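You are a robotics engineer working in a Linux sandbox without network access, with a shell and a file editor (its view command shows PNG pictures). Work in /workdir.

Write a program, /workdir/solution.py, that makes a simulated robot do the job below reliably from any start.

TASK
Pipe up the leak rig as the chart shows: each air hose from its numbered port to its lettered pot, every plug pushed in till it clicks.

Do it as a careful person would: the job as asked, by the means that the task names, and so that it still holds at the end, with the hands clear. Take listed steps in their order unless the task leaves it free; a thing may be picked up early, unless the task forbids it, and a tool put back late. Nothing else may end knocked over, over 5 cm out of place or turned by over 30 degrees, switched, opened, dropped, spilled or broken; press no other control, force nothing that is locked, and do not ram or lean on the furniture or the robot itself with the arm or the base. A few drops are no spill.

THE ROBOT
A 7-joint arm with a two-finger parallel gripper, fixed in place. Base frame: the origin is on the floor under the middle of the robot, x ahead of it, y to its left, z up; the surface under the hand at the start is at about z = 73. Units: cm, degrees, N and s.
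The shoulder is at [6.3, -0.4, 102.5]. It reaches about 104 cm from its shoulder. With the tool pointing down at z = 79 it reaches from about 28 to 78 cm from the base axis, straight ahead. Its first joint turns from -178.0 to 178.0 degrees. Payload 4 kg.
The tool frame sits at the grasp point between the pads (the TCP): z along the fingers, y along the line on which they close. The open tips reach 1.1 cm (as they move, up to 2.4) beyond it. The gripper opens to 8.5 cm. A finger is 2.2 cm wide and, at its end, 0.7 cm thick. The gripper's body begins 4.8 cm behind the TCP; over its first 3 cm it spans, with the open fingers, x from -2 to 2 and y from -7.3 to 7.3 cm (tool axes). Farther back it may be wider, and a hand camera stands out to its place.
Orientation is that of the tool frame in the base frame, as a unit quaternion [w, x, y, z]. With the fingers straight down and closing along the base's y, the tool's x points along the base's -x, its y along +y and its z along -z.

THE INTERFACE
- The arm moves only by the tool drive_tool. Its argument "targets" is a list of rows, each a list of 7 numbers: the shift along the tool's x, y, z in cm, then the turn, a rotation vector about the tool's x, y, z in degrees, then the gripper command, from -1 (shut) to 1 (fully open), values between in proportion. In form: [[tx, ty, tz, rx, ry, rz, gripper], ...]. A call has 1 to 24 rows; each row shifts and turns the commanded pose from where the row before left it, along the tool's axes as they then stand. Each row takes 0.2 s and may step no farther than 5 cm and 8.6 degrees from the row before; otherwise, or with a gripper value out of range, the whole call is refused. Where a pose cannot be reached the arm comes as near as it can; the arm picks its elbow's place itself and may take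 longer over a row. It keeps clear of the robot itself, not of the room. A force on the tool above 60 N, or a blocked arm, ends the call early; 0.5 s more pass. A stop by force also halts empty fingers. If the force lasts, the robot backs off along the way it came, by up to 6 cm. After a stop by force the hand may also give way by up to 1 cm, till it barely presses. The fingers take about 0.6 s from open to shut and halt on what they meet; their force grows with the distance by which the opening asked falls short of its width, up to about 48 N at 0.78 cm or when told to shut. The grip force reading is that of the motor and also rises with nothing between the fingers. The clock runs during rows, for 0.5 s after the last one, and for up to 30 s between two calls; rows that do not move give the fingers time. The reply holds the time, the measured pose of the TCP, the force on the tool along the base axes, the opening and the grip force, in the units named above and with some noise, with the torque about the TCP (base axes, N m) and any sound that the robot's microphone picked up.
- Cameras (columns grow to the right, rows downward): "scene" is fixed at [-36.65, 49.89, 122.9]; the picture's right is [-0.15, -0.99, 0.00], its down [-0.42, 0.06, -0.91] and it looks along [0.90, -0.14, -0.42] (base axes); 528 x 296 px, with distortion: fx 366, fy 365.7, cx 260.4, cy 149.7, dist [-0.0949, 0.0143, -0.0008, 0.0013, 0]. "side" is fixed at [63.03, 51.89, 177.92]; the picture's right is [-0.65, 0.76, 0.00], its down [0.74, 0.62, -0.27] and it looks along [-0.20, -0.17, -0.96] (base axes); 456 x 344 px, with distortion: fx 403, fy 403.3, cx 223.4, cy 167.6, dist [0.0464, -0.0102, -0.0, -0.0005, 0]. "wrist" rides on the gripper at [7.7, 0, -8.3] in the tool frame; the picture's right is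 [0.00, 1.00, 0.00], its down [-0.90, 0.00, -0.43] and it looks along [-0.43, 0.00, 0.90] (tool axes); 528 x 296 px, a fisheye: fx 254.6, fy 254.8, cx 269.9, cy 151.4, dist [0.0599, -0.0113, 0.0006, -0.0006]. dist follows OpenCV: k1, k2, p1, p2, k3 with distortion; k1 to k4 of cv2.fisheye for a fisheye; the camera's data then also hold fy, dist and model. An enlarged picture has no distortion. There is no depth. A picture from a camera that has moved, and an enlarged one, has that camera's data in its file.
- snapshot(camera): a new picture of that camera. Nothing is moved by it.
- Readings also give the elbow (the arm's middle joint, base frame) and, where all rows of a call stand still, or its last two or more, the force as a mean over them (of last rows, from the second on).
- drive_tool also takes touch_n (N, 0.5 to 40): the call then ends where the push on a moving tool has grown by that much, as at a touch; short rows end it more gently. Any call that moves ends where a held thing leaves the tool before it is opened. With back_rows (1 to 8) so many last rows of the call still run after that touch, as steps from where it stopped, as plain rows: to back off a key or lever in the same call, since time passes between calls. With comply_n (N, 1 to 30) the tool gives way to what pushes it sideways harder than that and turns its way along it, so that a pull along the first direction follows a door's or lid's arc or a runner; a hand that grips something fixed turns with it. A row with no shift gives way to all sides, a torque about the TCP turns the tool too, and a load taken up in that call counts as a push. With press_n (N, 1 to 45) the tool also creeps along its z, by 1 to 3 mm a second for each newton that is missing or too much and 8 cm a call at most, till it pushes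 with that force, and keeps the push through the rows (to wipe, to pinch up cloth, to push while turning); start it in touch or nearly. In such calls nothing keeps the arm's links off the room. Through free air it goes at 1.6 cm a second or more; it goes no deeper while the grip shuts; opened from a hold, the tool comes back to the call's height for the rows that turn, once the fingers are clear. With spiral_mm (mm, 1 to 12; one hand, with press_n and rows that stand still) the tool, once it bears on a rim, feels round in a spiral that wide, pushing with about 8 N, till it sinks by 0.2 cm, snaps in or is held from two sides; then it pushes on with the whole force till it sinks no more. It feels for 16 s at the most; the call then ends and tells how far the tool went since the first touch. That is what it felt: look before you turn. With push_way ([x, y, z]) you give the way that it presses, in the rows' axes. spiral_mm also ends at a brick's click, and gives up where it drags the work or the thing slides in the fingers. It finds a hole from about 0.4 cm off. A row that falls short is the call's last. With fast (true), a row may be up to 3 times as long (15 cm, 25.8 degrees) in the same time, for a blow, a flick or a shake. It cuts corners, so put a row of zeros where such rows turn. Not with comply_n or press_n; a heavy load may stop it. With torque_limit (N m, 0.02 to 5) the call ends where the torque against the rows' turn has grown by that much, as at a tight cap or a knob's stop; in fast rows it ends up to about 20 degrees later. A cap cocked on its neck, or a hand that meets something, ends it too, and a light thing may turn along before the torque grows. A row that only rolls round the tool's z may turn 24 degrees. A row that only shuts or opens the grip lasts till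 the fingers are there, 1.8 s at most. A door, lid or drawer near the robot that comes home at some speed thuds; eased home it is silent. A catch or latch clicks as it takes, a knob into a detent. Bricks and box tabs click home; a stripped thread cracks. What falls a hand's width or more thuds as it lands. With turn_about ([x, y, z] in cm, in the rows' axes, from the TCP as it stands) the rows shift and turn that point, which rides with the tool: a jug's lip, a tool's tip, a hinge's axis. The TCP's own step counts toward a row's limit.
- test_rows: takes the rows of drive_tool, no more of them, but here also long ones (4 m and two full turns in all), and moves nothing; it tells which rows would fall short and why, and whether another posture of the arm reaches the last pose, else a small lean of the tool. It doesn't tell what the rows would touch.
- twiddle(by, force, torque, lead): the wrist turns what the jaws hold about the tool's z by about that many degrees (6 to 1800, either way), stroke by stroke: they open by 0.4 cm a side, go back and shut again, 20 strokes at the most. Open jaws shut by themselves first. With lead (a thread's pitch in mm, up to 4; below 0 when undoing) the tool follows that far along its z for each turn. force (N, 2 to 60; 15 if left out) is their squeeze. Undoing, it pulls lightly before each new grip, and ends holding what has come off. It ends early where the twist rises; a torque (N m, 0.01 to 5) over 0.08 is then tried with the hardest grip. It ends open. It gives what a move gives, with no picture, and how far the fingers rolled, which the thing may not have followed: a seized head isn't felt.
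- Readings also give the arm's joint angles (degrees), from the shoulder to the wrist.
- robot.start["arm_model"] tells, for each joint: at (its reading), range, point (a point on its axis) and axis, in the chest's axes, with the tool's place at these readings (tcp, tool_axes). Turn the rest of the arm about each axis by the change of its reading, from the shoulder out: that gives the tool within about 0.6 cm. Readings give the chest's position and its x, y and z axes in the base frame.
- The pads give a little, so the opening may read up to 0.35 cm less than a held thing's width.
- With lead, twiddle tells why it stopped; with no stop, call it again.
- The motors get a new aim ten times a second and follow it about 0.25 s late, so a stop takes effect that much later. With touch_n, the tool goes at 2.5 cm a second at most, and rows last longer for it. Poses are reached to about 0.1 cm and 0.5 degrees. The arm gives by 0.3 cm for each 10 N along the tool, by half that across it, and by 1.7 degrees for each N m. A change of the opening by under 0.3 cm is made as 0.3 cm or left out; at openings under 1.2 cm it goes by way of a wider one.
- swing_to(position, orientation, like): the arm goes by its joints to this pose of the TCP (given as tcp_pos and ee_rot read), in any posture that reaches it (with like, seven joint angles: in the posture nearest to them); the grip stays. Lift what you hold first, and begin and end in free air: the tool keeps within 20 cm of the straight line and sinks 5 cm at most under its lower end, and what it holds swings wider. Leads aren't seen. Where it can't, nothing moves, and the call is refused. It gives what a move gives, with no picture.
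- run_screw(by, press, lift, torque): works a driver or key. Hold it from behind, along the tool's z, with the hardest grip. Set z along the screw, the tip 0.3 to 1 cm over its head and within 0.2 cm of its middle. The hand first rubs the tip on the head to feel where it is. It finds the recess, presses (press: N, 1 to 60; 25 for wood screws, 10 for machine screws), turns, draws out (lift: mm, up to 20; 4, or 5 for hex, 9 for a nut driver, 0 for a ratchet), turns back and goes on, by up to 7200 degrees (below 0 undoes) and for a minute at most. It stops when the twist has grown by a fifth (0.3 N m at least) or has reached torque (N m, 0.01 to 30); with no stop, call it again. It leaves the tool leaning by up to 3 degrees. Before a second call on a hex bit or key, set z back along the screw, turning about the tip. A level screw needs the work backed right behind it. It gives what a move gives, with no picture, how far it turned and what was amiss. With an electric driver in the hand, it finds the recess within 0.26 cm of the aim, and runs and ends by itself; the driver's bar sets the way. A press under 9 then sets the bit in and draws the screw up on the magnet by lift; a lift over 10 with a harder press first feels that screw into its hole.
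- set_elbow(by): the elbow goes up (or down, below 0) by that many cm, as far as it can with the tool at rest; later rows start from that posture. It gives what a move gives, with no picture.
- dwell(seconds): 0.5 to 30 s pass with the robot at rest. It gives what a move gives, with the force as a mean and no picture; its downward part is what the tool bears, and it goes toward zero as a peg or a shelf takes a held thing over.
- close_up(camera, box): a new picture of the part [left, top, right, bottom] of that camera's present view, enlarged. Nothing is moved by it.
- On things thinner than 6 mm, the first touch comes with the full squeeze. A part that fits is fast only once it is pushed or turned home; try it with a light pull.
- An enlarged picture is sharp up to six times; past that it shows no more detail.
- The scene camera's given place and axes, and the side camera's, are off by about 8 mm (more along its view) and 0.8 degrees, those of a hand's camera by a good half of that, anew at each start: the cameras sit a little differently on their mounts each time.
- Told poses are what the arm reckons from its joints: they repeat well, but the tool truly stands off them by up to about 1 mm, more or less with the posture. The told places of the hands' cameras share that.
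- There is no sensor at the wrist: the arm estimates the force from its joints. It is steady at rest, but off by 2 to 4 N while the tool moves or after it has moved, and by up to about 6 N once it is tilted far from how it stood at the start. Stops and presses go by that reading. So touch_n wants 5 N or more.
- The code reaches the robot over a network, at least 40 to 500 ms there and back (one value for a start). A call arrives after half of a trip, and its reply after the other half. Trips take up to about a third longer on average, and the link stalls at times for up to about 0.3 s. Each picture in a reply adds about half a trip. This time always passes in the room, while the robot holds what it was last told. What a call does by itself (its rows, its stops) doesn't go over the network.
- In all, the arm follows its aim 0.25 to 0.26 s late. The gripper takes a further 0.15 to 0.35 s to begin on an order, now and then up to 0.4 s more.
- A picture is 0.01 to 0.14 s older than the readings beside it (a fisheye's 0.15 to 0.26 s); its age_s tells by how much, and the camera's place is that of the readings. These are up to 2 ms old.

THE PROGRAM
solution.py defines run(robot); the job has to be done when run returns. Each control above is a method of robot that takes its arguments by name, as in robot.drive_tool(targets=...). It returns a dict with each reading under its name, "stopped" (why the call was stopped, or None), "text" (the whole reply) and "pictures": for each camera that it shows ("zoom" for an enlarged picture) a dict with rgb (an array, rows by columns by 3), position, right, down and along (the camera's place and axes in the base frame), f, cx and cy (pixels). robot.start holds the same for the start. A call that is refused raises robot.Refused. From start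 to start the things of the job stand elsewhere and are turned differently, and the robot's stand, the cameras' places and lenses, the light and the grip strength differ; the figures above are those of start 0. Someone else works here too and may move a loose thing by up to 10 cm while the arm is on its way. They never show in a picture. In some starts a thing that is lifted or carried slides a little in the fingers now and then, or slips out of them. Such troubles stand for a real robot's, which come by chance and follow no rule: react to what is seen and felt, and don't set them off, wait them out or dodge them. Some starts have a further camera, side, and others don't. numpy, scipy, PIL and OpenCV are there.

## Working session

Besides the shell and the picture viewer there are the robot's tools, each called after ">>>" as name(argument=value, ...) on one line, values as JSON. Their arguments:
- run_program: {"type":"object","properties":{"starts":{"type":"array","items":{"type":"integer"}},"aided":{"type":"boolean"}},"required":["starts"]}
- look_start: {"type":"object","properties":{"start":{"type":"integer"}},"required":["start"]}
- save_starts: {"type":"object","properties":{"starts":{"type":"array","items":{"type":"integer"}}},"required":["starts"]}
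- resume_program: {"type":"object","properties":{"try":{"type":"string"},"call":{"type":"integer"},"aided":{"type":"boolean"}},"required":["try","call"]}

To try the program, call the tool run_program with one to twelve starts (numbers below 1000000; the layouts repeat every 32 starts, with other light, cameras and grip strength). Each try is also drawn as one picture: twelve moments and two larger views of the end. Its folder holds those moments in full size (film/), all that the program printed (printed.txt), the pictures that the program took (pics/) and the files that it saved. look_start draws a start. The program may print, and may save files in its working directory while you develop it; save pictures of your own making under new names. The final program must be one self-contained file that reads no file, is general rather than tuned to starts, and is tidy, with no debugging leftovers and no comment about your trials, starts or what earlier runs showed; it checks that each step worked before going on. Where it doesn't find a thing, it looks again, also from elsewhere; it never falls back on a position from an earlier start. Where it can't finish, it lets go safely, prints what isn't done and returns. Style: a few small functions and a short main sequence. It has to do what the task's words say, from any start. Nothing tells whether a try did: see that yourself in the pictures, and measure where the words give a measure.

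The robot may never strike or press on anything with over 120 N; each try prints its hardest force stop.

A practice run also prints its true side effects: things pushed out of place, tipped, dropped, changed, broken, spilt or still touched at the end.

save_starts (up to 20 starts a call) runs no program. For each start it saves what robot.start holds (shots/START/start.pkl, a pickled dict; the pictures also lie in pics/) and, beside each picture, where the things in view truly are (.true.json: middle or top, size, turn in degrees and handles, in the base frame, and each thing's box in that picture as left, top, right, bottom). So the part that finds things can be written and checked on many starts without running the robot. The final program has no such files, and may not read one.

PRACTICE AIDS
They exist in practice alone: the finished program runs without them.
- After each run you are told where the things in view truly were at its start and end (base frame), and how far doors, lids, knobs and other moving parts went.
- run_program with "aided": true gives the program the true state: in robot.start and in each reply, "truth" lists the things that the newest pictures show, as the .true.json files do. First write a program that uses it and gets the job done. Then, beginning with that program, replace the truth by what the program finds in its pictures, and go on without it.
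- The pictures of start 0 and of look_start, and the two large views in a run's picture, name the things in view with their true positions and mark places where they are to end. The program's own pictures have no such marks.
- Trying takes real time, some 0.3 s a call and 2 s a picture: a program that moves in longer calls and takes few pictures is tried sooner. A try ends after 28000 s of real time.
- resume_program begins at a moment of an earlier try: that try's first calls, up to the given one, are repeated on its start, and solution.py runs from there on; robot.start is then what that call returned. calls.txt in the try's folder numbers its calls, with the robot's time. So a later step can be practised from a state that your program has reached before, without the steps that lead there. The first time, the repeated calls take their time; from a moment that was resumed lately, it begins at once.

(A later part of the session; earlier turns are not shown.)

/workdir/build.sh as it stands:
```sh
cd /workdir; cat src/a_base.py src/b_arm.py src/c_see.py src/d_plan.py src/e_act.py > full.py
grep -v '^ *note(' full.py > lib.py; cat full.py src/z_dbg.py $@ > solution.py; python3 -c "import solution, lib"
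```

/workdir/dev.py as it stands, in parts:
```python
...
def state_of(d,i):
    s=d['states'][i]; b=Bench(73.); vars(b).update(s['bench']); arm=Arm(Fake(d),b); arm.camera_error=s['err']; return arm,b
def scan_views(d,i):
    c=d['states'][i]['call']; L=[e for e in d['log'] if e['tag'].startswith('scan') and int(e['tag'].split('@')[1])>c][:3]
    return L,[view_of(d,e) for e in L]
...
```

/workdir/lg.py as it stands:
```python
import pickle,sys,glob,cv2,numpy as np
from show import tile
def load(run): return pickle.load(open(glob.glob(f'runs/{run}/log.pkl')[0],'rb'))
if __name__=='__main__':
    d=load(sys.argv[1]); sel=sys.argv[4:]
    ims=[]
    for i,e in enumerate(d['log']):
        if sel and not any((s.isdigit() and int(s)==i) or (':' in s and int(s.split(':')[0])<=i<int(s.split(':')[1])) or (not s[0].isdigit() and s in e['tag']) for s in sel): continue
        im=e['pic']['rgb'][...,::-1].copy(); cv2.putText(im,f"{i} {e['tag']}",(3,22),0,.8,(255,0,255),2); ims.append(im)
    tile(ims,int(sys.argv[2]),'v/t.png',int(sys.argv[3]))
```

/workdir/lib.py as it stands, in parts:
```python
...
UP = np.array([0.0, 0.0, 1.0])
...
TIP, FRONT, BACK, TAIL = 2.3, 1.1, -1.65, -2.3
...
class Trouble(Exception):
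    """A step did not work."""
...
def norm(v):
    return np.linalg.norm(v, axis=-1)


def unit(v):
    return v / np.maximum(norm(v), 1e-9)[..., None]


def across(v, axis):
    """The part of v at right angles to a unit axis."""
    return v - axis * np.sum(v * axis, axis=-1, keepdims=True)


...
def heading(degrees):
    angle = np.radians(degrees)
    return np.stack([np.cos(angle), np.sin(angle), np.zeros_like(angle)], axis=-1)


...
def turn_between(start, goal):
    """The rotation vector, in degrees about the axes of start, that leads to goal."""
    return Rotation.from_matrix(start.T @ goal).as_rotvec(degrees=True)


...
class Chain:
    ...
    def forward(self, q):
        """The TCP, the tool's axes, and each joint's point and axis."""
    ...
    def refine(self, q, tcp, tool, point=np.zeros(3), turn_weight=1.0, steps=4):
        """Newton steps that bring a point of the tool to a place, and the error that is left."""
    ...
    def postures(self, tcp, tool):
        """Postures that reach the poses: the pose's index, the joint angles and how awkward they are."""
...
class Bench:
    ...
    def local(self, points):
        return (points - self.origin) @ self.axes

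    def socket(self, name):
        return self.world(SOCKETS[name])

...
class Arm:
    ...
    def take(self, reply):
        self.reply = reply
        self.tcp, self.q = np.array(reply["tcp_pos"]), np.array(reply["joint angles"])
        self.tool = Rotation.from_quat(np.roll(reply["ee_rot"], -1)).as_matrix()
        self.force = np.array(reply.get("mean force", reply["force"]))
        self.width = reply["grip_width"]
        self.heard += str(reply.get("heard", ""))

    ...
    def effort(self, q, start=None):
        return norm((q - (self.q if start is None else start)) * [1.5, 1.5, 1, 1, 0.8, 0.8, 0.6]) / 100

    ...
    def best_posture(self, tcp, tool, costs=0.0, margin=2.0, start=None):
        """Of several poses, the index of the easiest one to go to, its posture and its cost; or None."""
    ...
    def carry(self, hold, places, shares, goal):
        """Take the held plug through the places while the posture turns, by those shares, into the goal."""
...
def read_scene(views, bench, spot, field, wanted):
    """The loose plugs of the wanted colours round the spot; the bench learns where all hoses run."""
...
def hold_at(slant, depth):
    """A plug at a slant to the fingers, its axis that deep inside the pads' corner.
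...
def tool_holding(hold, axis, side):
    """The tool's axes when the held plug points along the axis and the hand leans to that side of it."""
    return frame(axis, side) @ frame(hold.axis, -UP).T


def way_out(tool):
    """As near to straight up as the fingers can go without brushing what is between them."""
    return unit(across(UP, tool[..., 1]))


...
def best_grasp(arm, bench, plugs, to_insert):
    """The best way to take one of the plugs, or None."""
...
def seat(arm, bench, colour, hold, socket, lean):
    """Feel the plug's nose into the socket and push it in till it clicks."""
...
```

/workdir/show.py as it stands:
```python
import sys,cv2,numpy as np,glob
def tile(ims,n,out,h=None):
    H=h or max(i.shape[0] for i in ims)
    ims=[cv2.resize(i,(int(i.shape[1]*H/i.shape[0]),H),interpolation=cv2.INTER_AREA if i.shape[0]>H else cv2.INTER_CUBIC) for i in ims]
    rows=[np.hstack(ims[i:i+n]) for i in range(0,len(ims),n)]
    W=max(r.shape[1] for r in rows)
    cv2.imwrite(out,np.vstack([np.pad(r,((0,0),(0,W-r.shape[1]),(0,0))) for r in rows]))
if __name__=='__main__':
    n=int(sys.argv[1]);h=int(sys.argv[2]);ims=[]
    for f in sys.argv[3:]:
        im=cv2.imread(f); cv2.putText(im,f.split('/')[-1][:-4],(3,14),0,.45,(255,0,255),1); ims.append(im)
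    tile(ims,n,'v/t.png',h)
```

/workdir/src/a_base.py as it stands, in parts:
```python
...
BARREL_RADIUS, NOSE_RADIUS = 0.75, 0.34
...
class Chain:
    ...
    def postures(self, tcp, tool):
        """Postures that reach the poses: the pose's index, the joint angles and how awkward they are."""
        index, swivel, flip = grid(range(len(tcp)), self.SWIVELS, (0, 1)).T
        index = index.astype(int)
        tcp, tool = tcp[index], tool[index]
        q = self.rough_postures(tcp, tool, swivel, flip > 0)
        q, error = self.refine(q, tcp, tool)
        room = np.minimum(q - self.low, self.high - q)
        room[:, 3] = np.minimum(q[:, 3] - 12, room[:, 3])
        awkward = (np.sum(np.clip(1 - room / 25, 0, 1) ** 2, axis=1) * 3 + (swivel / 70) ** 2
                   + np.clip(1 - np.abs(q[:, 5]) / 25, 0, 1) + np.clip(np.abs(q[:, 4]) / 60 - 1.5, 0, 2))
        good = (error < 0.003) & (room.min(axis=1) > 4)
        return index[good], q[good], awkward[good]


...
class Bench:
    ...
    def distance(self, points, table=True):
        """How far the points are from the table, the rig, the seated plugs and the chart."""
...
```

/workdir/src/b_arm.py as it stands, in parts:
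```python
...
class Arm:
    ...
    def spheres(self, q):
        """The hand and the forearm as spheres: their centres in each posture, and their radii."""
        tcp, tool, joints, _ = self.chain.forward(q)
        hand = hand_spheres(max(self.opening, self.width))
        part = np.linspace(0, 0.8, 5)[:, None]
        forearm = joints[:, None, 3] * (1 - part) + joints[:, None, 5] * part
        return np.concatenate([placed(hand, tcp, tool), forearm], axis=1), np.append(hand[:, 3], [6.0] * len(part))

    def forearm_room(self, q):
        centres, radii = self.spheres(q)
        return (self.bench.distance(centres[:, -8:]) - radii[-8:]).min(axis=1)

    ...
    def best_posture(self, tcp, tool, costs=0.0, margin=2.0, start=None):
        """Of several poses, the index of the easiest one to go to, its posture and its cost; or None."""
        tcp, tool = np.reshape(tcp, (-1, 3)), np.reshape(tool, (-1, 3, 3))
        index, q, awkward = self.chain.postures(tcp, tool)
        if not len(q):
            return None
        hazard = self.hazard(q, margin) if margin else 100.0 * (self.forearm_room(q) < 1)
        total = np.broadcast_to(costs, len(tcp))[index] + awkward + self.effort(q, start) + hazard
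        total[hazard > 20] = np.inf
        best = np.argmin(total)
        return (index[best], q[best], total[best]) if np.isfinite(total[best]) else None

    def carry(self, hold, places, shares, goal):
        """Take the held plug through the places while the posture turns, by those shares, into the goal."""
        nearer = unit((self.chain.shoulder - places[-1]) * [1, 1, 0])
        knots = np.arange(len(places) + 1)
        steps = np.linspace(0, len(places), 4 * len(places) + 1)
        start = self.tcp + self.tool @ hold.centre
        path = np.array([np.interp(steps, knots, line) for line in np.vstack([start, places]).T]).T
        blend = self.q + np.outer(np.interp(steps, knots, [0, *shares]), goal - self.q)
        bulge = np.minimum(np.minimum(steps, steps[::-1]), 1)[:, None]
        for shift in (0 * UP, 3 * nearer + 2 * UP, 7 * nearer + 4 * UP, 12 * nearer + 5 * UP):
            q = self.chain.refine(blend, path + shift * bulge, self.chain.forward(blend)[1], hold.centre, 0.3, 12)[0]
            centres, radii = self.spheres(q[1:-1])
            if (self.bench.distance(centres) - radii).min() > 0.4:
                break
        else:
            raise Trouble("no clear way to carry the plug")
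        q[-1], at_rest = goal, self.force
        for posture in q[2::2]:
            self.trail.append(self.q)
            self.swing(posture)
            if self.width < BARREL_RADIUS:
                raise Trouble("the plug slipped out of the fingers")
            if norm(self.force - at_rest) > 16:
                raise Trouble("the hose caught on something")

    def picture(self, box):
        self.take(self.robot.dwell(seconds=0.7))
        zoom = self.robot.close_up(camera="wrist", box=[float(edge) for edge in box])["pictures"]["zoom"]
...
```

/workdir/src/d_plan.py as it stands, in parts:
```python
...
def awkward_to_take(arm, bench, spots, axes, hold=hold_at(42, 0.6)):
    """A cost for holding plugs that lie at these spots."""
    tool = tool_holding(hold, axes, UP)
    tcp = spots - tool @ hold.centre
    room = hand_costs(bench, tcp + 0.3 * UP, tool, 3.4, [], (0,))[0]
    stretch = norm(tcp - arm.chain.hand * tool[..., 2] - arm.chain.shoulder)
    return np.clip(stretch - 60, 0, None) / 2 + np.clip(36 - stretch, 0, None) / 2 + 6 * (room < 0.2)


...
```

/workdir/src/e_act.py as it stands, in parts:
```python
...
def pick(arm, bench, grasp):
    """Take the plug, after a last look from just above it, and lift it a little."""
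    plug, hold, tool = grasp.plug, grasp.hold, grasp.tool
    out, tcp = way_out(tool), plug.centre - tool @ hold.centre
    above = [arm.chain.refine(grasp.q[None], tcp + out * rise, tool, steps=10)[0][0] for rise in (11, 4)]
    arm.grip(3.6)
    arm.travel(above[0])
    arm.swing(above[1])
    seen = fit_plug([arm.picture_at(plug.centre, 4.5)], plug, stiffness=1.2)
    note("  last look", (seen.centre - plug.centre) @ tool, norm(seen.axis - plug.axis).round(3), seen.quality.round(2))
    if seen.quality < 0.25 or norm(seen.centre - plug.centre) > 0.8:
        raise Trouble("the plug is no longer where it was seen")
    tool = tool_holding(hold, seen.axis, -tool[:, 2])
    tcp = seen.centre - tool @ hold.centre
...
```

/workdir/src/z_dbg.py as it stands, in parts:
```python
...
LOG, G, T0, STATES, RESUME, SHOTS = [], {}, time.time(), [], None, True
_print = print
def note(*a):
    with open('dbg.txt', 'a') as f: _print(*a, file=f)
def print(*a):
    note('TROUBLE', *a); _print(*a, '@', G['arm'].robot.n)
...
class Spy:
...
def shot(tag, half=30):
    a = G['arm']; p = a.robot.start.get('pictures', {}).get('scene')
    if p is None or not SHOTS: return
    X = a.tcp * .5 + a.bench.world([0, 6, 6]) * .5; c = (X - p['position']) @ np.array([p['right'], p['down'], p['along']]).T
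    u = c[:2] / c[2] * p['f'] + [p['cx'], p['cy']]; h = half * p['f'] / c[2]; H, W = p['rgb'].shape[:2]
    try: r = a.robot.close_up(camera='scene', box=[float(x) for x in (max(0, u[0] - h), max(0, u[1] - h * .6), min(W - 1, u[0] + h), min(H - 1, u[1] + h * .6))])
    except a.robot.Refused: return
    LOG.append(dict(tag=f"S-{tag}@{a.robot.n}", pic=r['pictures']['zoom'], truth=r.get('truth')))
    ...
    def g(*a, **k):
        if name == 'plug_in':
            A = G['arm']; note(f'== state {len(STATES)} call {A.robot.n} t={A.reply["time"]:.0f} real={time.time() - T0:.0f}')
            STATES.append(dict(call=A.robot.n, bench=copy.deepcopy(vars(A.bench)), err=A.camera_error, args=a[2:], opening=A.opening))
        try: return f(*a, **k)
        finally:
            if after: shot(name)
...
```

View /workdir/v/t.png

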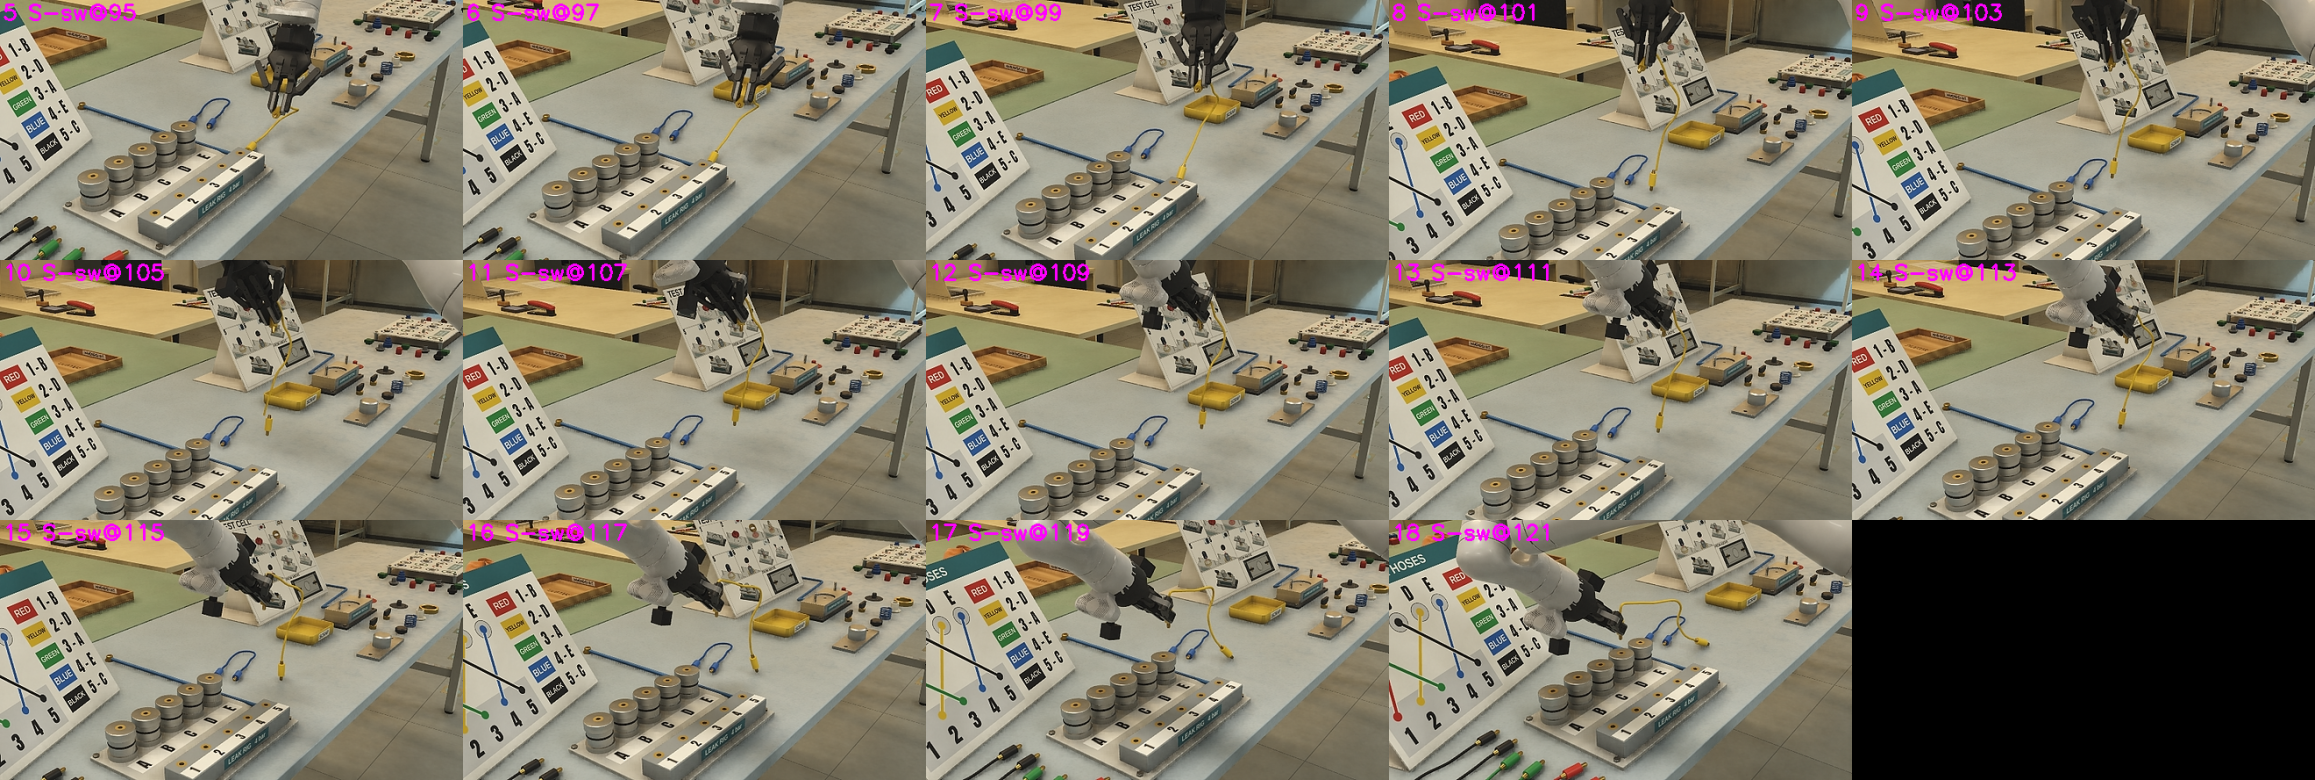

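```bash
cd /workdir && cat > src/t_e1.py <<'E'
def connect(arm, bench, colour, sockets):
    arm.opening = 0; arm.trail = [arm.q]; bench.hoses.pop('yellow')
    hold = hold_at(50, .6); socket = 'D'
    lean = bench.axes @ heading(np.array(LEAN)); d = bench.axes @ heading(np.array(WAY))
    tool = tool_holding(hold, -UP, lean); target = bench.socket(socket) + UP * (FRONT + 4)
    goal = arm.best_posture(target - tool @ hold.centre, tool, margin=None)[1]
    foot = np.append(target[:2], bench.origin[2]); start = arm.tcp + arm.tool @ hold.centre
    places = [start + 9 * UP] + [foot + r * d + h * UP for r, h, _ in PATH] + [target]
    _print(goal)
    arm.carry(hold, np.array(places), (0, *[p[2] for p in PATH], 1), goal); shot('a', 38)
    seat(arm, bench, colour, hold, socket, lean)
    for k in range(2):
        shot('b', 38)
        for t in LOG[-1]['truth']:
            c = bench.local(np.array(t['centre']))
            if t['name'] == 'hose plug' and 8 < c[0] and c[1] < 14 or t['name'] == 'air hose' and c[2] > 2: _print(c, t.get('tilt'))
        if k == 0: arm.robot.dwell(seconds=15)
    sys.exit()
E
echo "LEAN, WAY, PATH = -90., -25., [(20, 29, .4), (22, 29, 1), (22, 22, 1), (11, 16, 1)]" > src/t_p.py; sh build.sh src/t_res.py src/t_e1.py src/t_p.py; sed -i 's/    sys.exit()/    raise Trouble("end")/' src/t_e1.py; sh build.sh src/t_res.py src/t_e1.py src/t_p.py
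```

```text
(no output)
```

>>> resume_program(try="018_start0", call=93, aided=true)

```text
start 0: the program ran to its end; ended at 225 s after 7 calls; force stops 0; side effects: lr yellow hose a is still touched; picture: runs/020_start0/film.png
truly, at the start (base frame, cm): air hose middle [21.2, 58.3, 73.3]; hose plug middle [24.6, 49.2, 73.7], turned 48.0 degrees; hose plug middle [28.2, 51.6, 73.7], turned 57.0 degrees; air hose middle [65.4, 17.0, 73.3]; hose plug middle [56.2, 20.2, 73.7], turned -134.0 degrees; hose plug middle [58.5, 23.9, 73.7], turned 91.0 degrees; air hose middle [23.5, 65.1, 73.3]; hose plug middle [29.4, 57.5, 73.7], turned 83.0 degrees; hose plug middle [32.2, 60.9, 73.7], turned -158.0 degrees; air hose middle [81.0, 27.7, 73.3]; hose plug middle [71.6, 30.0, 73.7], turned -169.0 degrees; hose plug middle [73.6, 33.9, 73.7], turned 75.0 degrees; air hose middle [30.7, 70.4, 73.3]; hose plug middle [35.8, 62.2, 73.7], turned 83.0 degrees; hose plug middle [38.9, 65.3, 73.7], turned 162.0 degrees
truly, at the end (base frame, cm): air hose middle [21.2, 58.3, 73.3]; hose plug middle [24.6, 49.2, 73.7], turned 48.0 degrees; hose plug middle [28.2, 51.6, 73.7], turned 57.0 degrees; air hose middle [79.5, 19.5, 104.1]; hose plug middle [75.1, 16.8, 110.1], turned 15.0 degrees; hose plug middle [79.1, 20.3, 88.0], turned -96.0 degrees; air hose middle [23.5, 65.1, 73.3]; hose plug middle [29.4, 57.5, 73.7], turned 83.0 degrees; hose plug middle [32.2, 60.9, 73.7], turned -158.0 degrees; air hose middle [81.0, 27.7, 73.3]; hose plug middle [71.6, 30.0, 73.7], turned -169.0 degrees; hose plug middle [73.6, 33.9, 73.7], turned 75.0 degrees; air hose middle [30.7, 70.4, 73.3]; hose plug middle [35.8, 62.2, 73.7], turned 83.0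 degrees; hose plug middle [38.9, 65.3, 73.7], turned 162.0 degrees; scrap tray middle [95.8, 7.4, 74.4], turned -45.0 degrees
[ 52.07  41.98  22.4  116.99  32.61 -33.17 146.7 ]
the arm can't swing there: it found no way there; nothing moved @ 73
seated  goes 0 real 60
```

```bash
cd /workdir && cat > t2.py <<'E'
from dev import *
d=load('018_start0'); arm,b=state_of(d,0); e=d['log'][20]; arm.q,arm.tcp,arm.tool=e['q'],e['tcp'],e['tool']; arm.opening=0; arm.width=1.5; arm.force=np.zeros(3)
hold=hold_at(50,.6)
def sw(q):
    t,R,_,_=arm.chain.forward(q[None]); print(q.round(), b.local(t[0]+R[0]@hold.centre), (R[0]@hold.axis)@b.axes, R[0][:,2]@b.axes)
arm.swing=sw
LEAN, WAY, PATH = -90., -25., [(20, 29, .4), (22, 29, 1), (22, 22, 1), (11, 16, 1)]
lean = b.axes @ heading(np.array(LEAN)); dd = b.axes @ heading(np.array(WAY))
tool = tool_holding(hold, -UP, lean); target = b.socket('D') + UP * (FRONT + 4)
i,q,aw=arm.chain.postures((target - tool @ hold.centre)[None],tool[None]); print(np.c_[q.round(),aw,arm.effort(q)])
goal = arm.best_posture(target - tool @ hold.centre, tool, margin=None)[1]
foot = np.append(target[:2], b.origin[2]); start = arm.tcp + arm.tool @ hold.centre
places = [start + 9 * UP] + [foot + r * dd + h * UP for r, h, _ in PATH] + [target]
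print(arm.q); arm.carry(hold, np.array(places), (0, *[p[2] for p in PATH], 1), goal)
E
python3 t2.py; cat runs/020_start0/calls.txt | tail -9
```

```text
[[  82.     71.     80.    118.   -131.     70.    -84.      1.68    2.39]
 [  82.     71.     80.    118.     50.    -70.     96.      1.      2.24]
 [  76.     58.     63.    118.   -131.     55.    -69.      1.2     2.26]
 [  76.     58.     63.    118.     49.    -55.    110.      0.51    2.05]
 [  65.     47.     42.    118.   -137.     42.    -52.      0.97    2.12]
 [  65.     47.     42.    117.     43.    -42.    128.      0.18    1.83]
 [  52.     42.     22.    117.   -148.     33.    -33.      1.01    2.  ]
 [  52.     42.     22.    117.     33.    -33.    147.      0.05    1.63]
 [  36.     41.     -0.    116.   -165.     27.     -7.      2.39    1.92]
 [  21.     43.    -22.    116.     -9.    -27.   -156.      0.21    2.21]
 [   9.     50.    -41.    115.    152.     31.     52.      1.23    1.71]
 [   8.     50.    -42.    115.    -28.    -32.   -128.      0.18    2.08]
 [  -2.     61.    -62.    115.    138.     43.     78.      1.31    1.57]
 [  -2.     61.    -62.    115.    -42.    -43.   -102.      0.51    2.03]
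 [  -6.     74.    -78.    115.    134.     56.     95.      1.73    1.54]
 [  -6.     75.    -78.    115.    -46.    -56.    -85.      1.      2.06]]
[  2.2  72.3 -17.5  42.2  -9.5  96.  137.5]
[  2.  69. -18.  41. -10. 100. 136.] [21.41 -2.12  9.23] [-0.97 -0.22 -0.01] [-0.62 -0.14 -0.77]
[  2.  66. -18.  39. -11. 105. 134.] [21.41 -2.12 13.73] [-0.97 -0.22 -0.01] [-0.62 -0.14 -0.77]
[ 13.  53. -11.  40.  -2. 100. 135.] [22.77  1.21 21.37] [-0.85 -0.33 -0.4 ] [-0.26 -0.12 -0.96]
[ 23.  41.  -3.  47.   6.  88. 144.] [24.13  4.55 29.  ] [-0.58 -0.41 -0.71] [ 0.09  0.03 -1.  ]
[ 18.  21.  -9.  90.  15.  39. 162.] [25.03  4.13 29.  ] [-0.14 -0.29 -0.95] [ 0.28  0.44 -0.86]
[ 13.  20.  12. 107. 105. -36.  99.] [25.94  3.7  29.  ] [ 0.  0. -1.] [ 0.    0.77 -0.64]
[ 15.  23.  15. 110.  96. -36. 110.] [25.94  3.7  25.5 ] [ 0.  0. -1.] [ 0.    0.77 -0.64]
[ 17.  27.  18. 113.  86. -38. 120.] [25.94  3.7  22.  ] [ 0.  0. -1.] [ 0.    0.77 -0.64]
[ 25.  30.  18. 117.  71. -35. 130.] [20.95  6.03 19.  ] [ 0.  0. -1.] [ 0.    0.77 -0.64]
[ 34.  34.  19. 119.  56. -34. 139.] [15.97  8.35 16.  ] [ 0.  0. -1.] [ 0.    0.77 -0.64]
[ 43.  37.  21. 119.  43. -34. 144.] [10.98 10.68 13.57] [ 0.  0. -1.] [ 0.    0.77 -0.64]
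[ 52.  42.  22. 117.  33. -33. 147.] [ 6.   13.   11.15] [ 0. -0. -1.] [ 0.    0.77 -0.64]
91 211.1 s drive_tool
92 212.6 s dwell
93 212.8 s close_up
94 214.1 s swing_to
95 215.3 s swing_to
96 216.8 s swing_to
97 218.3 s swing_to
98 221.7 s swing_to
99 225.1 s swing_to
```

```bash
cd /workdir && cat > src/t_e2.py <<'E'
def connect(arm, bench, colour, sockets):
    arm.opening = 0; _print('at', arm.q)
    def go(q):
        q = np.array(q, float); tcp, tool = [v[0] for v in arm.chain.forward(q[None])[:2]]
        try:
            arm.take(arm.robot.swing_to(position=tcp.tolist(), orientation=np.roll(Rotation.from_matrix(tool).as_quat(), 1).tolist(), like=q.tolist()))
            _print('ok', q, arm.q.round(), (arm.tcp - tcp).round(2))
        except arm.robot.Refused as e: _print('refused', q, e)
    go([13, 20, 12, 107, 105, -36, 99]); go([14, 20, 7, 103, 82, -18, 115]); go([13, 20, 12, 107, 105, -36, 99])
    go([18, 21, -9, 90, 15, 39, 162]); go([13, 20, 12, 107, 105, -36, 99]); go([15, 20, 1, 98, 60, 25, 130]); go([15, 20, 1, 98, 60, -25, 130])
    go([15, 20, 1, 98, 60, 8, 130]); go([15, 20, 1, 98, 60, -25, 130]); go([15, 20, 1, 98, 60, 1, 130]); go([15, 20, 1, 98, 60, -25, 130])
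    raise Trouble("end")
E
sh build.sh src/t_res.py src/t_e2.py
```

```text
(no output)
```

>>> resume_program(try="020_start0", call=99, aided=true)

```text
start 0: the program ran to its end; ended at 244 s after 11 calls; force stops 0; side effects: lr yellow hose a is still touched; picture: runs/021_start0/film.png
truly, at the start (base frame, cm): air hose middle [21.2, 58.3, 73.3]; hose plug middle [24.6, 49.2, 73.7], turned 48.0 degrees; hose plug middle [28.2, 51.6, 73.7], turned 57.0 degrees; air hose middle [65.4, 17.0, 73.3]; hose plug middle [56.2, 20.2, 73.7], turned -134.0 degrees; hose plug middle [58.5, 23.9, 73.7], turned 91.0 degrees; air hose middle [23.5, 65.1, 73.3]; hose plug middle [29.4, 57.5, 73.7], turned 83.0 degrees; hose plug middle [32.2, 60.9, 73.7], turned -158.0 degrees; air hose middle [81.0, 27.7, 73.3]; hose plug middle [71.6, 30.0, 73.7], turned -169.0 degrees; hose plug middle [73.6, 33.9, 73.7], turned 75.0 degrees; air hose middle [30.7, 70.4, 73.3]; hose plug middle [35.8, 62.2, 73.7], turned 83.0 degrees; hose plug middle [38.9, 65.3, 73.7], turned 162.0 degrees
truly, at the end (base frame, cm): air hose middle [21.2, 58.3, 73.3]; hose plug middle [24.6, 49.2, 73.7], turned 48.0 degrees; hose plug middle [28.2, 51.6, 73.7], turned 57.0 degrees; air hose middle [75.5, 32.3, 113.1]; hose plug middle [72.9, 29.6, 119.3], turned 33.0 degrees; hose plug middle [74.8, 33.4, 97.0], turned -81.0 degrees; air hose middle [23.5, 65.1, 73.3]; hose plug middle [29.4, 57.5, 73.7], turned 83.0 degrees; hose plug middle [32.2, 60.9, 73.7], turned -158.0 degrees; air hose middle [81.0, 27.7, 73.3]; hose plug middle [71.6, 30.0, 73.7], turned -169.0 degrees; hose plug middle [73.6, 33.9, 73.7], turned 75.0 degrees; air hose middle [30.7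, 70.4, 73.3]; hose plug middle [35.8, 62.2, 73.7], turned 83.0 degrees; hose plug middle [38.9, 65.3, 73.7], turned 162.0 degrees
at [ 13.4  20.6  -1.4  98.1  59.8   2.8 131.2]
refused [ 13.  20.  12. 107. 105. -36.  99.] it found no way there; nothing moved
ok [ 14.  20.   7. 103.  82. -18. 115.] [ 13.  20.   6. 103.  80. -18. 116.] [ 0.   -0.03  0.03]
ok [ 13.  20.  12. 107. 105. -36.  99.] [ 11.  20.  10. 107. 106. -35.  98.] [ 0.01 -0.08  0.05]
refused [ 18.  21.  -9.  90.  15.  39. 162.] it found no way there; nothing moved
ok [ 13.  20.  12. 107. 105. -36.  99.] [ 11.  20.  10. 107. 106. -36.  98.] [-0.01 -0.03  0.01]
refused [ 15.  20.   1.  98.  60.  25. 130.] it found no way there; nothing moved
ok [ 15.  20.   1.  98.  60. -25. 130.] [ 16.  20.   2.  98.  60. -25. 130.] [-0.    0.01  0.01]
ok [ 15.  20.   1.  98.  60.   8. 130.] [ 13.  20.  -1.  98.  62.   9. 128.] [-0.02 -0.03 -0.05]
ok [ 15.  20.   1.  98.  60. -25. 130.] [ 15.  20.   1.  98.  60. -25. 130.] [ 0.03  0.03 -0.  ]
ok [ 15.  20.   1.  98.  60.   1. 130.] [ 14.  20.  -0.  98.  64.   1. 127.] [ 0.05 -0.07 -0.  ]
ok [ 15.  20.   1.  98.  60. -25. 130.] [ 16.  20.   2.  98.  60. -25. 130.] [ 0.03  0.02 -0.01]
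end @ 75
seated  goes 0 real 50
```

```bash
cd /workdir && cat > t3.py <<'E'
from dev import *
d=load('018_start0'); arm,b=state_of(d,0)
C=[('REF',[13.4,20.6,-1.4,98.1,59.8,2.8,131.2],[11,20,10,107,106,-35,98]),('ok',[13.4,20.6,-1.4,98.1,59.8,2.8,131.2],[13,20,6,103,80,-18,116]),('ok',[13,20,6,103,80,-18,116],[11,20,10,107,106,-35,98]),
('REF',[11,20,10,107,106,-35,98],[18,21,-9,90,15,39,162]),('REF',[11,20,10,107,106,-35,98],[15,20,1,98,60,25,130]),('ok',[11,20,10,107,106,-35,98],[16,20,2,98,60,-25,130]),('ok',[16,20,2,98,60,-25,130],[13,20,-1,98,62,9,128]),('ok',[18,21,-9,90,15,39,162],[13.4,20.6,-1.4,98.1,59.8,2.8,131.2]),('ok',[23,41,-3,47,6,88,144],[18,21,-9,90,15,39,162])]
for n,a,c in C:
    q=np.linspace(a,c,21); t,R,J,_=arm.chain.forward(q); u=unit(t[-1]-t[0])
    tilt=np.degrees(np.arccos(-R[:,2,2]))
    print(n,'len',norm(t[-1]-t[0]).round(1),'dev',norm(across(t-t[0],u)).max().round(1),'z',t[[0,5,10,15,20],2].round(1),'tilt',tilt[[0,5,10,15,20]].round(),'rot',norm(turn_between(R[0],R[-1])).round(), 'axis z',(R@hold_at(50,.6).axis)[[0,5,10,15,20],2])
E
python3 t3.py
```

```text
REF len 13.7 dev 1.3 z [111.3 111.  109.4 106.7 103.1] tilt [60. 62. 60. 56. 50.] rot 28.0 axis z [-0.97 -0.97 -0.98 -0.99 -1.  ]
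ok len 3.4 dev 0.5 z [111.3 111.4 111.2 110.8 110. ] tilt [60. 61. 62. 62. 61.] rot 13.0 axis z [-0.97 -0.97 -0.97 -0.97 -0.97]
ok len 10.7 dev 0.5 z [110.  108.6 107.  105.1 103.1] tilt [61. 59. 57. 53. 50.] rot 18.0 axis z [-0.97 -0.98 -0.99 -1.   -1.  ]
REF len 3.6 dev 13.6 z [103.1 109.3 111.2 108.4 104.4] tilt [50. 60. 60. 49. 32.] rot 33.0 axis z [-1.   -0.98 -0.97 -0.99 -0.95]
REF len 17.2 dev 5.5 z [103.1 106.5 108.8 109.4 108.4] tilt [50. 55. 58. 57. 52.] rot 46.0 axis z [-1.   -0.99 -0.96 -0.95 -0.94]
ok len 21.0 dev 0.9 z [103.1 107.5 111.8 116.  119.7] tilt [50. 57. 65. 71. 76.] rot 27.0 axis z [-1.   -0.99 -0.97 -0.93 -0.9 ]
ok len 18.5 dev 1.3 z [119.7 117.1 114.7 112.6 110.9] tilt [76. 71. 66. 62. 58.] rot 34.0 axis z [-0.9  -0.93 -0.96 -0.97 -0.97]
ok len 14.4 dev 1.5 z [104.4 106.2 108.4 110.2 111.3] tilt [32. 41. 49. 56. 60.] rot 29.0 axis z [-0.95 -0.98 -0.99 -0.98 -0.97]
ok len 1.3 dev 1.6 z [104.6 104.3 104.2 104.2 104.4] tilt [ 6. 12. 19. 25. 32.] rot 38.0 axis z [-0.71 -0.79 -0.85 -0.91 -0.95]
```

```bash
cd /workdir && cat > t3.py <<'E'
from dev import *
d=load('018_start5')
for k in (4,5):
    arm,b=state_of(d,k); L,V=scan_views(d,k); arm.q=L[-1]['q']; arm.tcp=L[-1]['tcp']
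    P=read_scene(V,b,b.last_seen['yellow'],13,['yellow']); g=best_grasp(arm,b,P,False); print(g.q)
    out,tcp=way_out(g.tool),g.plug.centre-g.tool@g.hold.centre
    for rise in (11,4):
        q,e=arm.chain.refine(g.q[None],tcp+out*rise,g.tool,steps=10); print(rise,q,e,arm.chain.forward(q)[0],tcp+out*rise)
E
python3 t3.py; python3 lg.py 018_start5 2 400 43 47
```

```text
[ 28.33  78.35   0.01  21.29 -10.54  97.71  66.61]
11 [[ 26.04  96.8    1.94   5.   -16.64 114.    55.88]] [0.24] [[51.92 30.5  66.84]] [62.55 35.3  87.02]
4 [[ 27.89  85.49   0.91   5.   -12.24 114.    63.7 ]] [0.2] [[56.88 33.32 77.89]] [60.15 35.08 80.44]
[ 28.15  77.71   0.01  22.85 -10.92  96.53  67.15]
11 [[ 25.81  95.55   2.38   5.   -17.75 114.    55.59]] [0.2] [[52.62 30.93 68.12]] [62.5  35.33 86.99]
4 [[ 27.74  83.89   0.47   5.   -11.99 111.47  64.53]] [0.09] [[58.57 34.28 79.13]] [60.12 35.1  80.41]
```

```bash
cd /workdir && cat > pushes.py <<'E'
import sys,re,glob
for f in sorted(glob.glob(f'runs/{sys.argv[1]}*/dbg.txt')):
    print(f); out=''
    for l in open(f):
        m=re.match(r'    (-?[\d.]+) \[ *(\S+) +(\S+) +(\S+) *\] (\S*)',l)
        if m: out+=(' |' if m[2]==m[3]==m[4]=='0.' else f' {m[1][:4]}/{float(m[4]):.0f}'+('*' if m[5] else ''))
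        elif re.match(r'(red|blue|green|black|yellow) \w ',l):
            if out: print(out)
            out=' '.join(l.split()[:2])
        elif l.startswith('  lean'): out+=' '+l.split(']')[0][7:]+']'
    print(out)
E
python3 pushes.py 018 | grep '|'
```

```text
yellow D [-1.    0.09  0.  ] | 0.09/-0 0.22/1 0.29/3 0.33/5 0.39/7 0.61/7 0.64/10 0.68/12 0.72/15 0.72/17 0.82/21 0.83/24 1.24/23*
yellow 2 [-1.    0.09  0.  ] | 0.06/-1 0.07/3 0.06/6 0.07/10 0.07/14 | 0.05/-1 0.05/3 0.05/6 0.06/10 0.05/13 | 0.05/-1 0.16/0 0.24/3 0.28/6 0.34/8 0.38/11 0.4/13 0.5/17 0.58/20 0.58/25 0.58/28 0.6/34 0.61/38 1.1/37 1.44/38 1.52/39 1.59/44 1.59/48 1.59/53 1.6/56 | 0.27/0 0.43/2 0.64/3 0.78/5 0.79/6 0.8/10 0.82/14 0.81/17 0.82/22 0.86/28 1.19/29*
black 5 [ 0.42 -0.91  0.  ] | 0.07/0 0.25/2 0.34/5 0.39/6 0.44/7 0.66/8 0.68/11 0.7/12 0.77/17 0.83/20 0.91/25 1.35/21*
black C [-0.91 -0.42  0.  ] | 0.06/-0 0.2/0 0.29/2 0.38/6 0.54/6 0.64/6 0.65/9 0.72/11 0.75/13 0.81/16 1.07/16 1.23/19*
red 1 [ 1.   -0.09  0.  ] | 0.03/2 0.18/2 0.26/4 0.31/7 0.36/8 0.44/10 0.47/15 0.63/16 0.63/21 0.64/27 0.72/30 0.73/35 0.95/35 1.07/38 1.16/42 1.21/47 1.21/50 1.23/55 | 0.3/2 0.48/2 0.65/4 0.68/5 0.69/9 0.71/11 0.71/14 0.74/17 0.75/22 0.76/25 0.79/32 0.81/37 0.82/41 1.18/40*
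red B [-1.   -0.08  0.  ] | 0.08/-1 0.2/-0 0.3/3 0.35/5 0.42/7 0.44/9 0.65/9 0.66/11 0.69/13 0.71/16 0.76/20 0.82/22 0.83/25 0.83/28 1.11/30 1.12/33 1.25/37*
green A [1.   0.08 0.  ] | 0.09/-1 0.23/1 0.24/1 0.29/2 0.4/5 0.42/6 0.5/9 0.68/11 0.69/13 0.72/15 0.78/19 0.82/22 1.04/24 1.3/23*
green 3 [ 0.57 -0.82  0.  ] | 0.04/-1 0.2/-1 0.33/2 0.36/6 0.45/9 0.67/9 0.68/12 0.71/14 0.73/17 0.82/20 0.99/23 1.26/24*
blue E [-1.   -0.08  0.  ] | 0.04/0 0.17/2 0.17/4 0.35/4 0.41/6 0.45/9 0.62/10 0.62/12 0.63/16 0.71/19 0.72/22 0.74/26 0.86/28 0.87/33 0.88/38 1.12/36 1.13/40 1.13/43 1.12/47 1.12/51 | 0.44/-2 0.61/-2 0.82/-1 0.95/1 0.97/4 0.96/6 0.98/8 0.98/11 0.99/13 1.0/16 1.01/19 1.03/24 1.18/26*
blue 4 [ 0.57 -0.82  0.  ] | 0.05/0 0.2/0 0.28/2 0.34/5 0.42/7 0.46/10 0.68/9 0.7/13 0.72/16 0.79/21 0.84/25 1.24/24*
yellow D [-1.    0.08  0.  ] | 0.04/-0 0.27/1 0.38/4 0.39/4 0.55/6 0.71/7 0.73/8 0.75/11 0.81/13 0.87/15 0.92/18 1.14/20 1.14/24 1.14/28 1.14/32 1.14/35 1.13/39 1.14/42 1.14/46 1.14/50 1.14/53 | 0.27/-0 0.47/-0 0.67/1 0.84/1 0.94/4 0.96/6 0.95/8 0.95/10 0.96/12 0.99/16 1.0/20 1.14/22*
```

```bash
cd /workdir && cat > ed.py <<'E'
import re
def sub(path, old, new, count=1):
    s=open(path).read(); assert old in s,(path,old); open(path,'w').write(s.replace(old,new,count))
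def put(path, name, text):
    """replace the function or method called name"""
    s=open(path).read(); m=re.search(r'^( *)def %s\(.*?(?=^\1(?:def |class |@|# ---)|^\S(?<=\n\S)|\Z)'%name,s,re.S|re.M)
    ind=m.group(1); L=s[m.start():].split('\n'); k=1
    while k<len(L) and (not L[k].strip() or L[k].startswith(ind+' ')): k+=1
    while not L[k-1].strip(): k-=1
    open(path,'w').write(s[:m.start()]+(text.strip('\n')+'\n' if text else '')+'\n'.join(L[k+(0 if text else (1 if ind else 2)):]))
E
python3 - <<'E'
from ed import *
put('src/a_base.py','refine','''
    def refine(self, q, tcp, tool, point=np.zeros(3), pull=0.0, steps=4):
        """Newton steps that bring a point of the tool to a place, and the error that is left.

        With a pull, the joints stay near to where they began and the tool's direction gives way."""
        start, scale = q, 5 if pull else 30
        for _ in range(steps):
            at, axes_at, joints, axes = self.forward(q)
            at = at + axes_at @ point
            rotation = Rotation.from_matrix(tool @ axes_at.transpose(0, 2, 1)).as_rotvec()
            error = np.hstack([(tcp - at) / scale, rotation])
            jacobian = np.concatenate([np.cross(axes, at[:, None] - joints) / scale, axes], axis=2)
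            gram = jacobian @ jacobian.transpose(0, 2, 1) + (pull + 1e-3) * np.eye(7)
            step = np.linalg.solve(gram, jacobian @ error[..., None] - pull * np.radians(q - start)[..., None])
            q = np.clip(q + np.degrees(step[..., 0]).clip(-12, 12), self.low + 3, self.high - 3)
        return q, norm(tcp - at) + (0 if pull else 30 * norm(rotation))

    def stretch(self, tcp, tool):
        """How far the wrist is from the shoulder, as a share of the arm's length."""
        return norm(tcp - self.hand * tool[..., 2] - self.shoulder) / (self.upper + self.fore)
''')
sub('src/a_base.py','good = (error < 0.003)','good = (error < 0.1)')
put('src/b_arm.py','swing','''
    def swing(self, q, splits=3):
        """Go straight through joint space, in hops short enough for the robot to keep to that way."""
        count = int(np.abs(q - self.q).max() / 60) + 1
        hops = np.linspace(self.q, q, count + 1)[1:]
        if self.room(hops).min() < -0.3:
            raise Trouble("the arm would touch something on its way")
        for hop, tcp, tool in zip(hops, *self.chain.forward(hops)[:2]):
            orientation = np.roll(Rotation.from_matrix(tool).as_quat(), 1)
            try:
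                self.take(self.robot.swing_to(position=tcp.tolist(), orientation=orientation.tolist(),
                                              like=hop.tolist()))
            except self.robot.Refused as refusal:
                if not splits:
                    raise Trouble(f"the arm can't swing there: {refusal}") from refusal
                self.swing((self.q + hop) / 2, splits - 1)
                self.swing(hop, splits - 1)
            self.aim = (self.tcp, self.tool) if self.reply["stopped"] else (tcp, tool)
            if self.reply["stopped"]:
                raise Trouble(f"a swing was stopped: {self.reply['stopped']}")
''')
put('src/b_arm.py','forearm_room','''
    def room(self, q, part=slice(None)):
        """How far the hand and the forearm, or a part of their spheres, are from solid things."""
        centres, radii = self.spheres(q)
        return (self.bench.distance(centres[:, part]) - radii[part]).min(axis=1)
''')
sub('src/b_arm.py','(self.forearm_room(q) < 1)','(self.room(q, slice(-8, None)) < 1)')
put('src/b_arm.py','carry','''
    def carry(self, hold, places, shares, goal):
        """Take the held plug through the places while the posture turns, by those shares, into the goal."""
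        nearer = unit((self.chain.shoulder - places[-1]) * [1, 1, 0])
        knots = np.arange(len(places) + 1)
        steps = np.linspace(0, len(places), 4 * len(places) + 1)
        start = self.tcp + self.tool @ hold.centre
        path = np.array([np.interp(steps, knots, line) for line in np.vstack([start, places]).T]).T
        blend = self.q + np.outer(np.interp(steps, knots, [0, *shares]), goal - self.q)
        bulge = np.minimum(np.minimum(steps, steps[::-1]), 1)[:, None]
        for shift in (0 * UP, 3 * nearer + 2 * UP, 7 * nearer + 4 * UP, 12 * nearer + 5 * UP):
            q, miss = self.chain.refine(blend, path + shift * bulge, self.chain.forward(blend)[1], hold.centre, 0.1, 20)
            if self.room(q[1:-1]).min() > 0.4 and miss.max() < 2:
                break
        else:
            raise Trouble("no clear way to carry the plug")
        note("  carry shift", shift, "jump", np.abs(np.diff(q, axis=0)).max().round())
        q[-1], at_rest = goal, self.force
        for i in range(1, len(q)):
            if i % 2 == 0 or np.abs(q[i + 1] - self.q).max() > 35:
                self.trail.append(self.q)
                self.swing(q[i])
                if self.width < BARREL_RADIUS:
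                    raise Trouble("the plug slipped out of the fingers")
                if norm(self.force - at_rest) > 16:
                    raise Trouble("the hose caught on something")
''')
sub('src/d_plan.py','''    stretch = norm(tcp - arm.chain.hand * tool[..., 2] - arm.chain.shoulder)
    return np.clip(stretch - 60, 0, None) / 2 + np.clip(36 - stretch, 0, None) / 2 + 6 * (room < 0.2)''','''    return 36 * np.clip(np.abs(arm.chain.stretch(tcp, tool) - 0.65) - 0.16, 0, None) + 6 * (room < 0.2)''')
sub('src/e_act.py','''    above = [arm.chain.refine(grasp.q[None], tcp + out * rise, tool, steps=10)[0][0] for rise in (11, 4)]
''','''    above = arm.chain.refine(np.tile(grasp.q, (2, 1)), tcp + np.outer([11, 4], out), tool, pull=0.02, steps=12)[0]
''')
E
sh build.sh; python3 t2.py | tail -16; python3 - <<'E'
from dev import *
d=load('018_start5')
for k in (4,):
    arm,b=state_of(d,k); L,V=scan_views(d,k); arm.q=L[-1]['q']; arm.tcp=L[-1]['tcp']
    P=read_scene(V,b,b.last_seen['yellow'],13,['yellow']); g=best_grasp(arm,b,P,False); print(g.q)
    out,tcp=way_out(g.tool),g.plug.centre-g.tool@g.hold.centre
    q,e=arm.chain.refine(np.tile(g.q, (2, 1)), tcp + np.outer([11, 4], out), g.tool, pull=0.02, steps=12); print(q,e,[turn_between(R,g.tool) for R in arm.chain.forward(q)[1]])
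E
```

```text
[ 29.  26.   2.  78.  12.  55. 150.] [24.58  4.34 28.95] [-0.3  -0.32 -0.9 ] [ 0.29  0.28 -0.92]
[ 32.  19.   7.  97.  17.  31. 156.] [25.02  4.15 28.95] [-0.07 -0.23 -0.97] [ 0.36  0.47 -0.8 ]
[ 34.  16.  13. 113.  31.   2. 153.] [25.44  3.94 28.92] [ 0.12 -0.06 -0.99] [ 0.37  0.67 -0.65]
[ 33.  20.  31. 121.  62. -35. 138.] [25.88  3.73 28.91] [ 0.14  0.14 -0.98] [ 0.18  0.84 -0.51]
[ 33.  21.  31. 121.  61. -36. 139.] [25.88  3.73 27.17] [ 0.13  0.12 -0.98] [ 0.17  0.83 -0.53]
[ 32.  23.  30. 122.  60. -37. 140.] [25.88  3.73 25.43] [ 0.12  0.11 -0.99] [ 0.16  0.82 -0.54]
[ 32.  26.  30. 122.  59. -38. 141.] [25.88  3.73 23.69] [ 0.11  0.09 -0.99] [ 0.16  0.81 -0.56]
[ 31.  28.  30. 122.  58. -39. 142.] [25.88  3.73 21.95] [ 0.11  0.07 -0.99] [ 0.15  0.81 -0.57]
[ 33.  29.  28. 122.  54. -38. 143.] [23.4   4.89 20.45] [ 0.09  0.06 -0.99] [ 0.13  0.8  -0.59]
[ 36.  31.  27. 122.  51. -37. 145.] [20.91  6.04 18.96] [ 0.08  0.05 -1.  ] [ 0.11  0.79 -0.6 ]
[ 39.  32.  26. 122.  47. -36. 146.] [18.43  7.2  17.47] [ 0.06  0.04 -1.  ] [ 0.09  0.79 -0.61]
[ 41.  34.  25. 122.  44. -36. 146.] [15.94  8.36 15.98] [ 0.05  0.03 -1.  ] [ 0.07  0.78 -0.62]
[ 44.  36.  24. 121.  41. -35. 147.] [13.46  9.52 14.77] [ 0.03  0.02 -1.  ] [ 0.05  0.78 -0.63]
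[ 47.  38.  23. 120.  38. -34. 147.] [10.97 10.68 13.57] [ 0.02  0.01 -1.  ] [ 0.03  0.77 -0.63]
[ 49.  40.  23. 119.  35. -34. 147.] [ 8.49 11.84 12.36] [ 0.01  0.01 -1.  ] [ 0.02  0.77 -0.64]
[ 52.  42.  22. 117.  33. -33. 147.] [ 6.   13.   11.15] [ 0. -0. -1.] [ 0.    0.77 -0.64]
[ 28.33  78.35   0.01  21.29 -10.54  97.71  66.61]
[[ 26.98  77.33  -0.06   5.   -11.2  110.01  64.27]
 [ 27.86  78.44   0.05  13.77 -10.75 103.54  65.69]] [0.12 0.02] [array([ 4.39, -2.29, -0.26]), array([ 1.41, -0.68,  0.02])]
```

```bash
cd /workdir && sh build.sh src/t_res.py src/t_e1.py src/t_p.py
```

```text
(no output)
```

>>> resume_program(try="018_start0", call=93, aided=true)

```text
start 0: the program ran to its end; ended at 292 s after 43 calls; force stops 0; side effects: none; picture: runs/022_start0/film.png
truly, at the start (base frame, cm): air hose middle [21.2, 58.3, 73.3]; hose plug middle [24.6, 49.2, 73.7], turned 48.0 degrees; hose plug middle [28.2, 51.6, 73.7], turned 57.0 degrees; air hose middle [65.4, 17.0, 73.3]; hose plug middle [56.2, 20.2, 73.7], turned -134.0 degrees; hose plug middle [58.5, 23.9, 73.7], turned 91.0 degrees; air hose middle [23.5, 65.1, 73.3]; hose plug middle [29.4, 57.5, 73.7], turned 83.0 degrees; hose plug middle [32.2, 60.9, 73.7], turned -158.0 degrees; air hose middle [81.0, 27.7, 73.3]; hose plug middle [71.6, 30.0, 73.7], turned -169.0 degrees; hose plug middle [73.6, 33.9, 73.7], turned 75.0 degrees; air hose middle [30.7, 70.4, 73.3]; hose plug middle [35.8, 62.2, 73.7], turned 83.0 degrees; hose plug middle [38.9, 65.3, 73.7], turned 162.0 degrees
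truly, at the end (base frame, cm): air hose middle [21.2, 58.3, 73.3]; hose plug middle [24.6, 49.2, 73.7], turned 48.0 degrees; hose plug middle [28.2, 51.6, 73.7], turned 57.0 degrees; air hose middle [61.1, 43.1, 78.6]; hose plug middle [55.9, 41.8, 80.1], turned 41.0 degrees; hose plug middle [63.5, 31.9, 74.0], turned 16.0 degrees; air hose middle [23.5, 65.1, 73.3]; hose plug middle [29.4, 57.5, 73.7], turned 83.0 degrees; hose plug middle [32.2, 60.9, 73.7], turned -158.0 degrees; air hose middle [81.0, 27.7, 73.3]; hose plug middle [71.6, 30.0, 73.7], turned -169.0 degrees; hose plug middle [73.6, 33.9, 73.7], turned 75.0 degrees; air hose middle [30.7, 70.4, 73.3]; hose plug middle [35.8, 62.2, 73.7], turned 83.0 degrees; hose plug middle [38.9, 65.3, 73.7], turned 162.0 degrees; hose chart middle [55.4, 74.0, 86.3], turned -29.0 degrees
[ 52.07  41.98  22.4  116.99  32.61 -33.17 146.7 ]
[ 8.75 17.71  5.52] None
[18.34 11.45  0.92] 77
[ 8.75 17.71  5.52] None
[18.34 11.45  0.92] 77
end @ 110
seated D goes 0 real 90
```

```bash
cd /workdir && python3 lg.py 022_start0 3 330 S-a S-b
```

```text
(no output)
```

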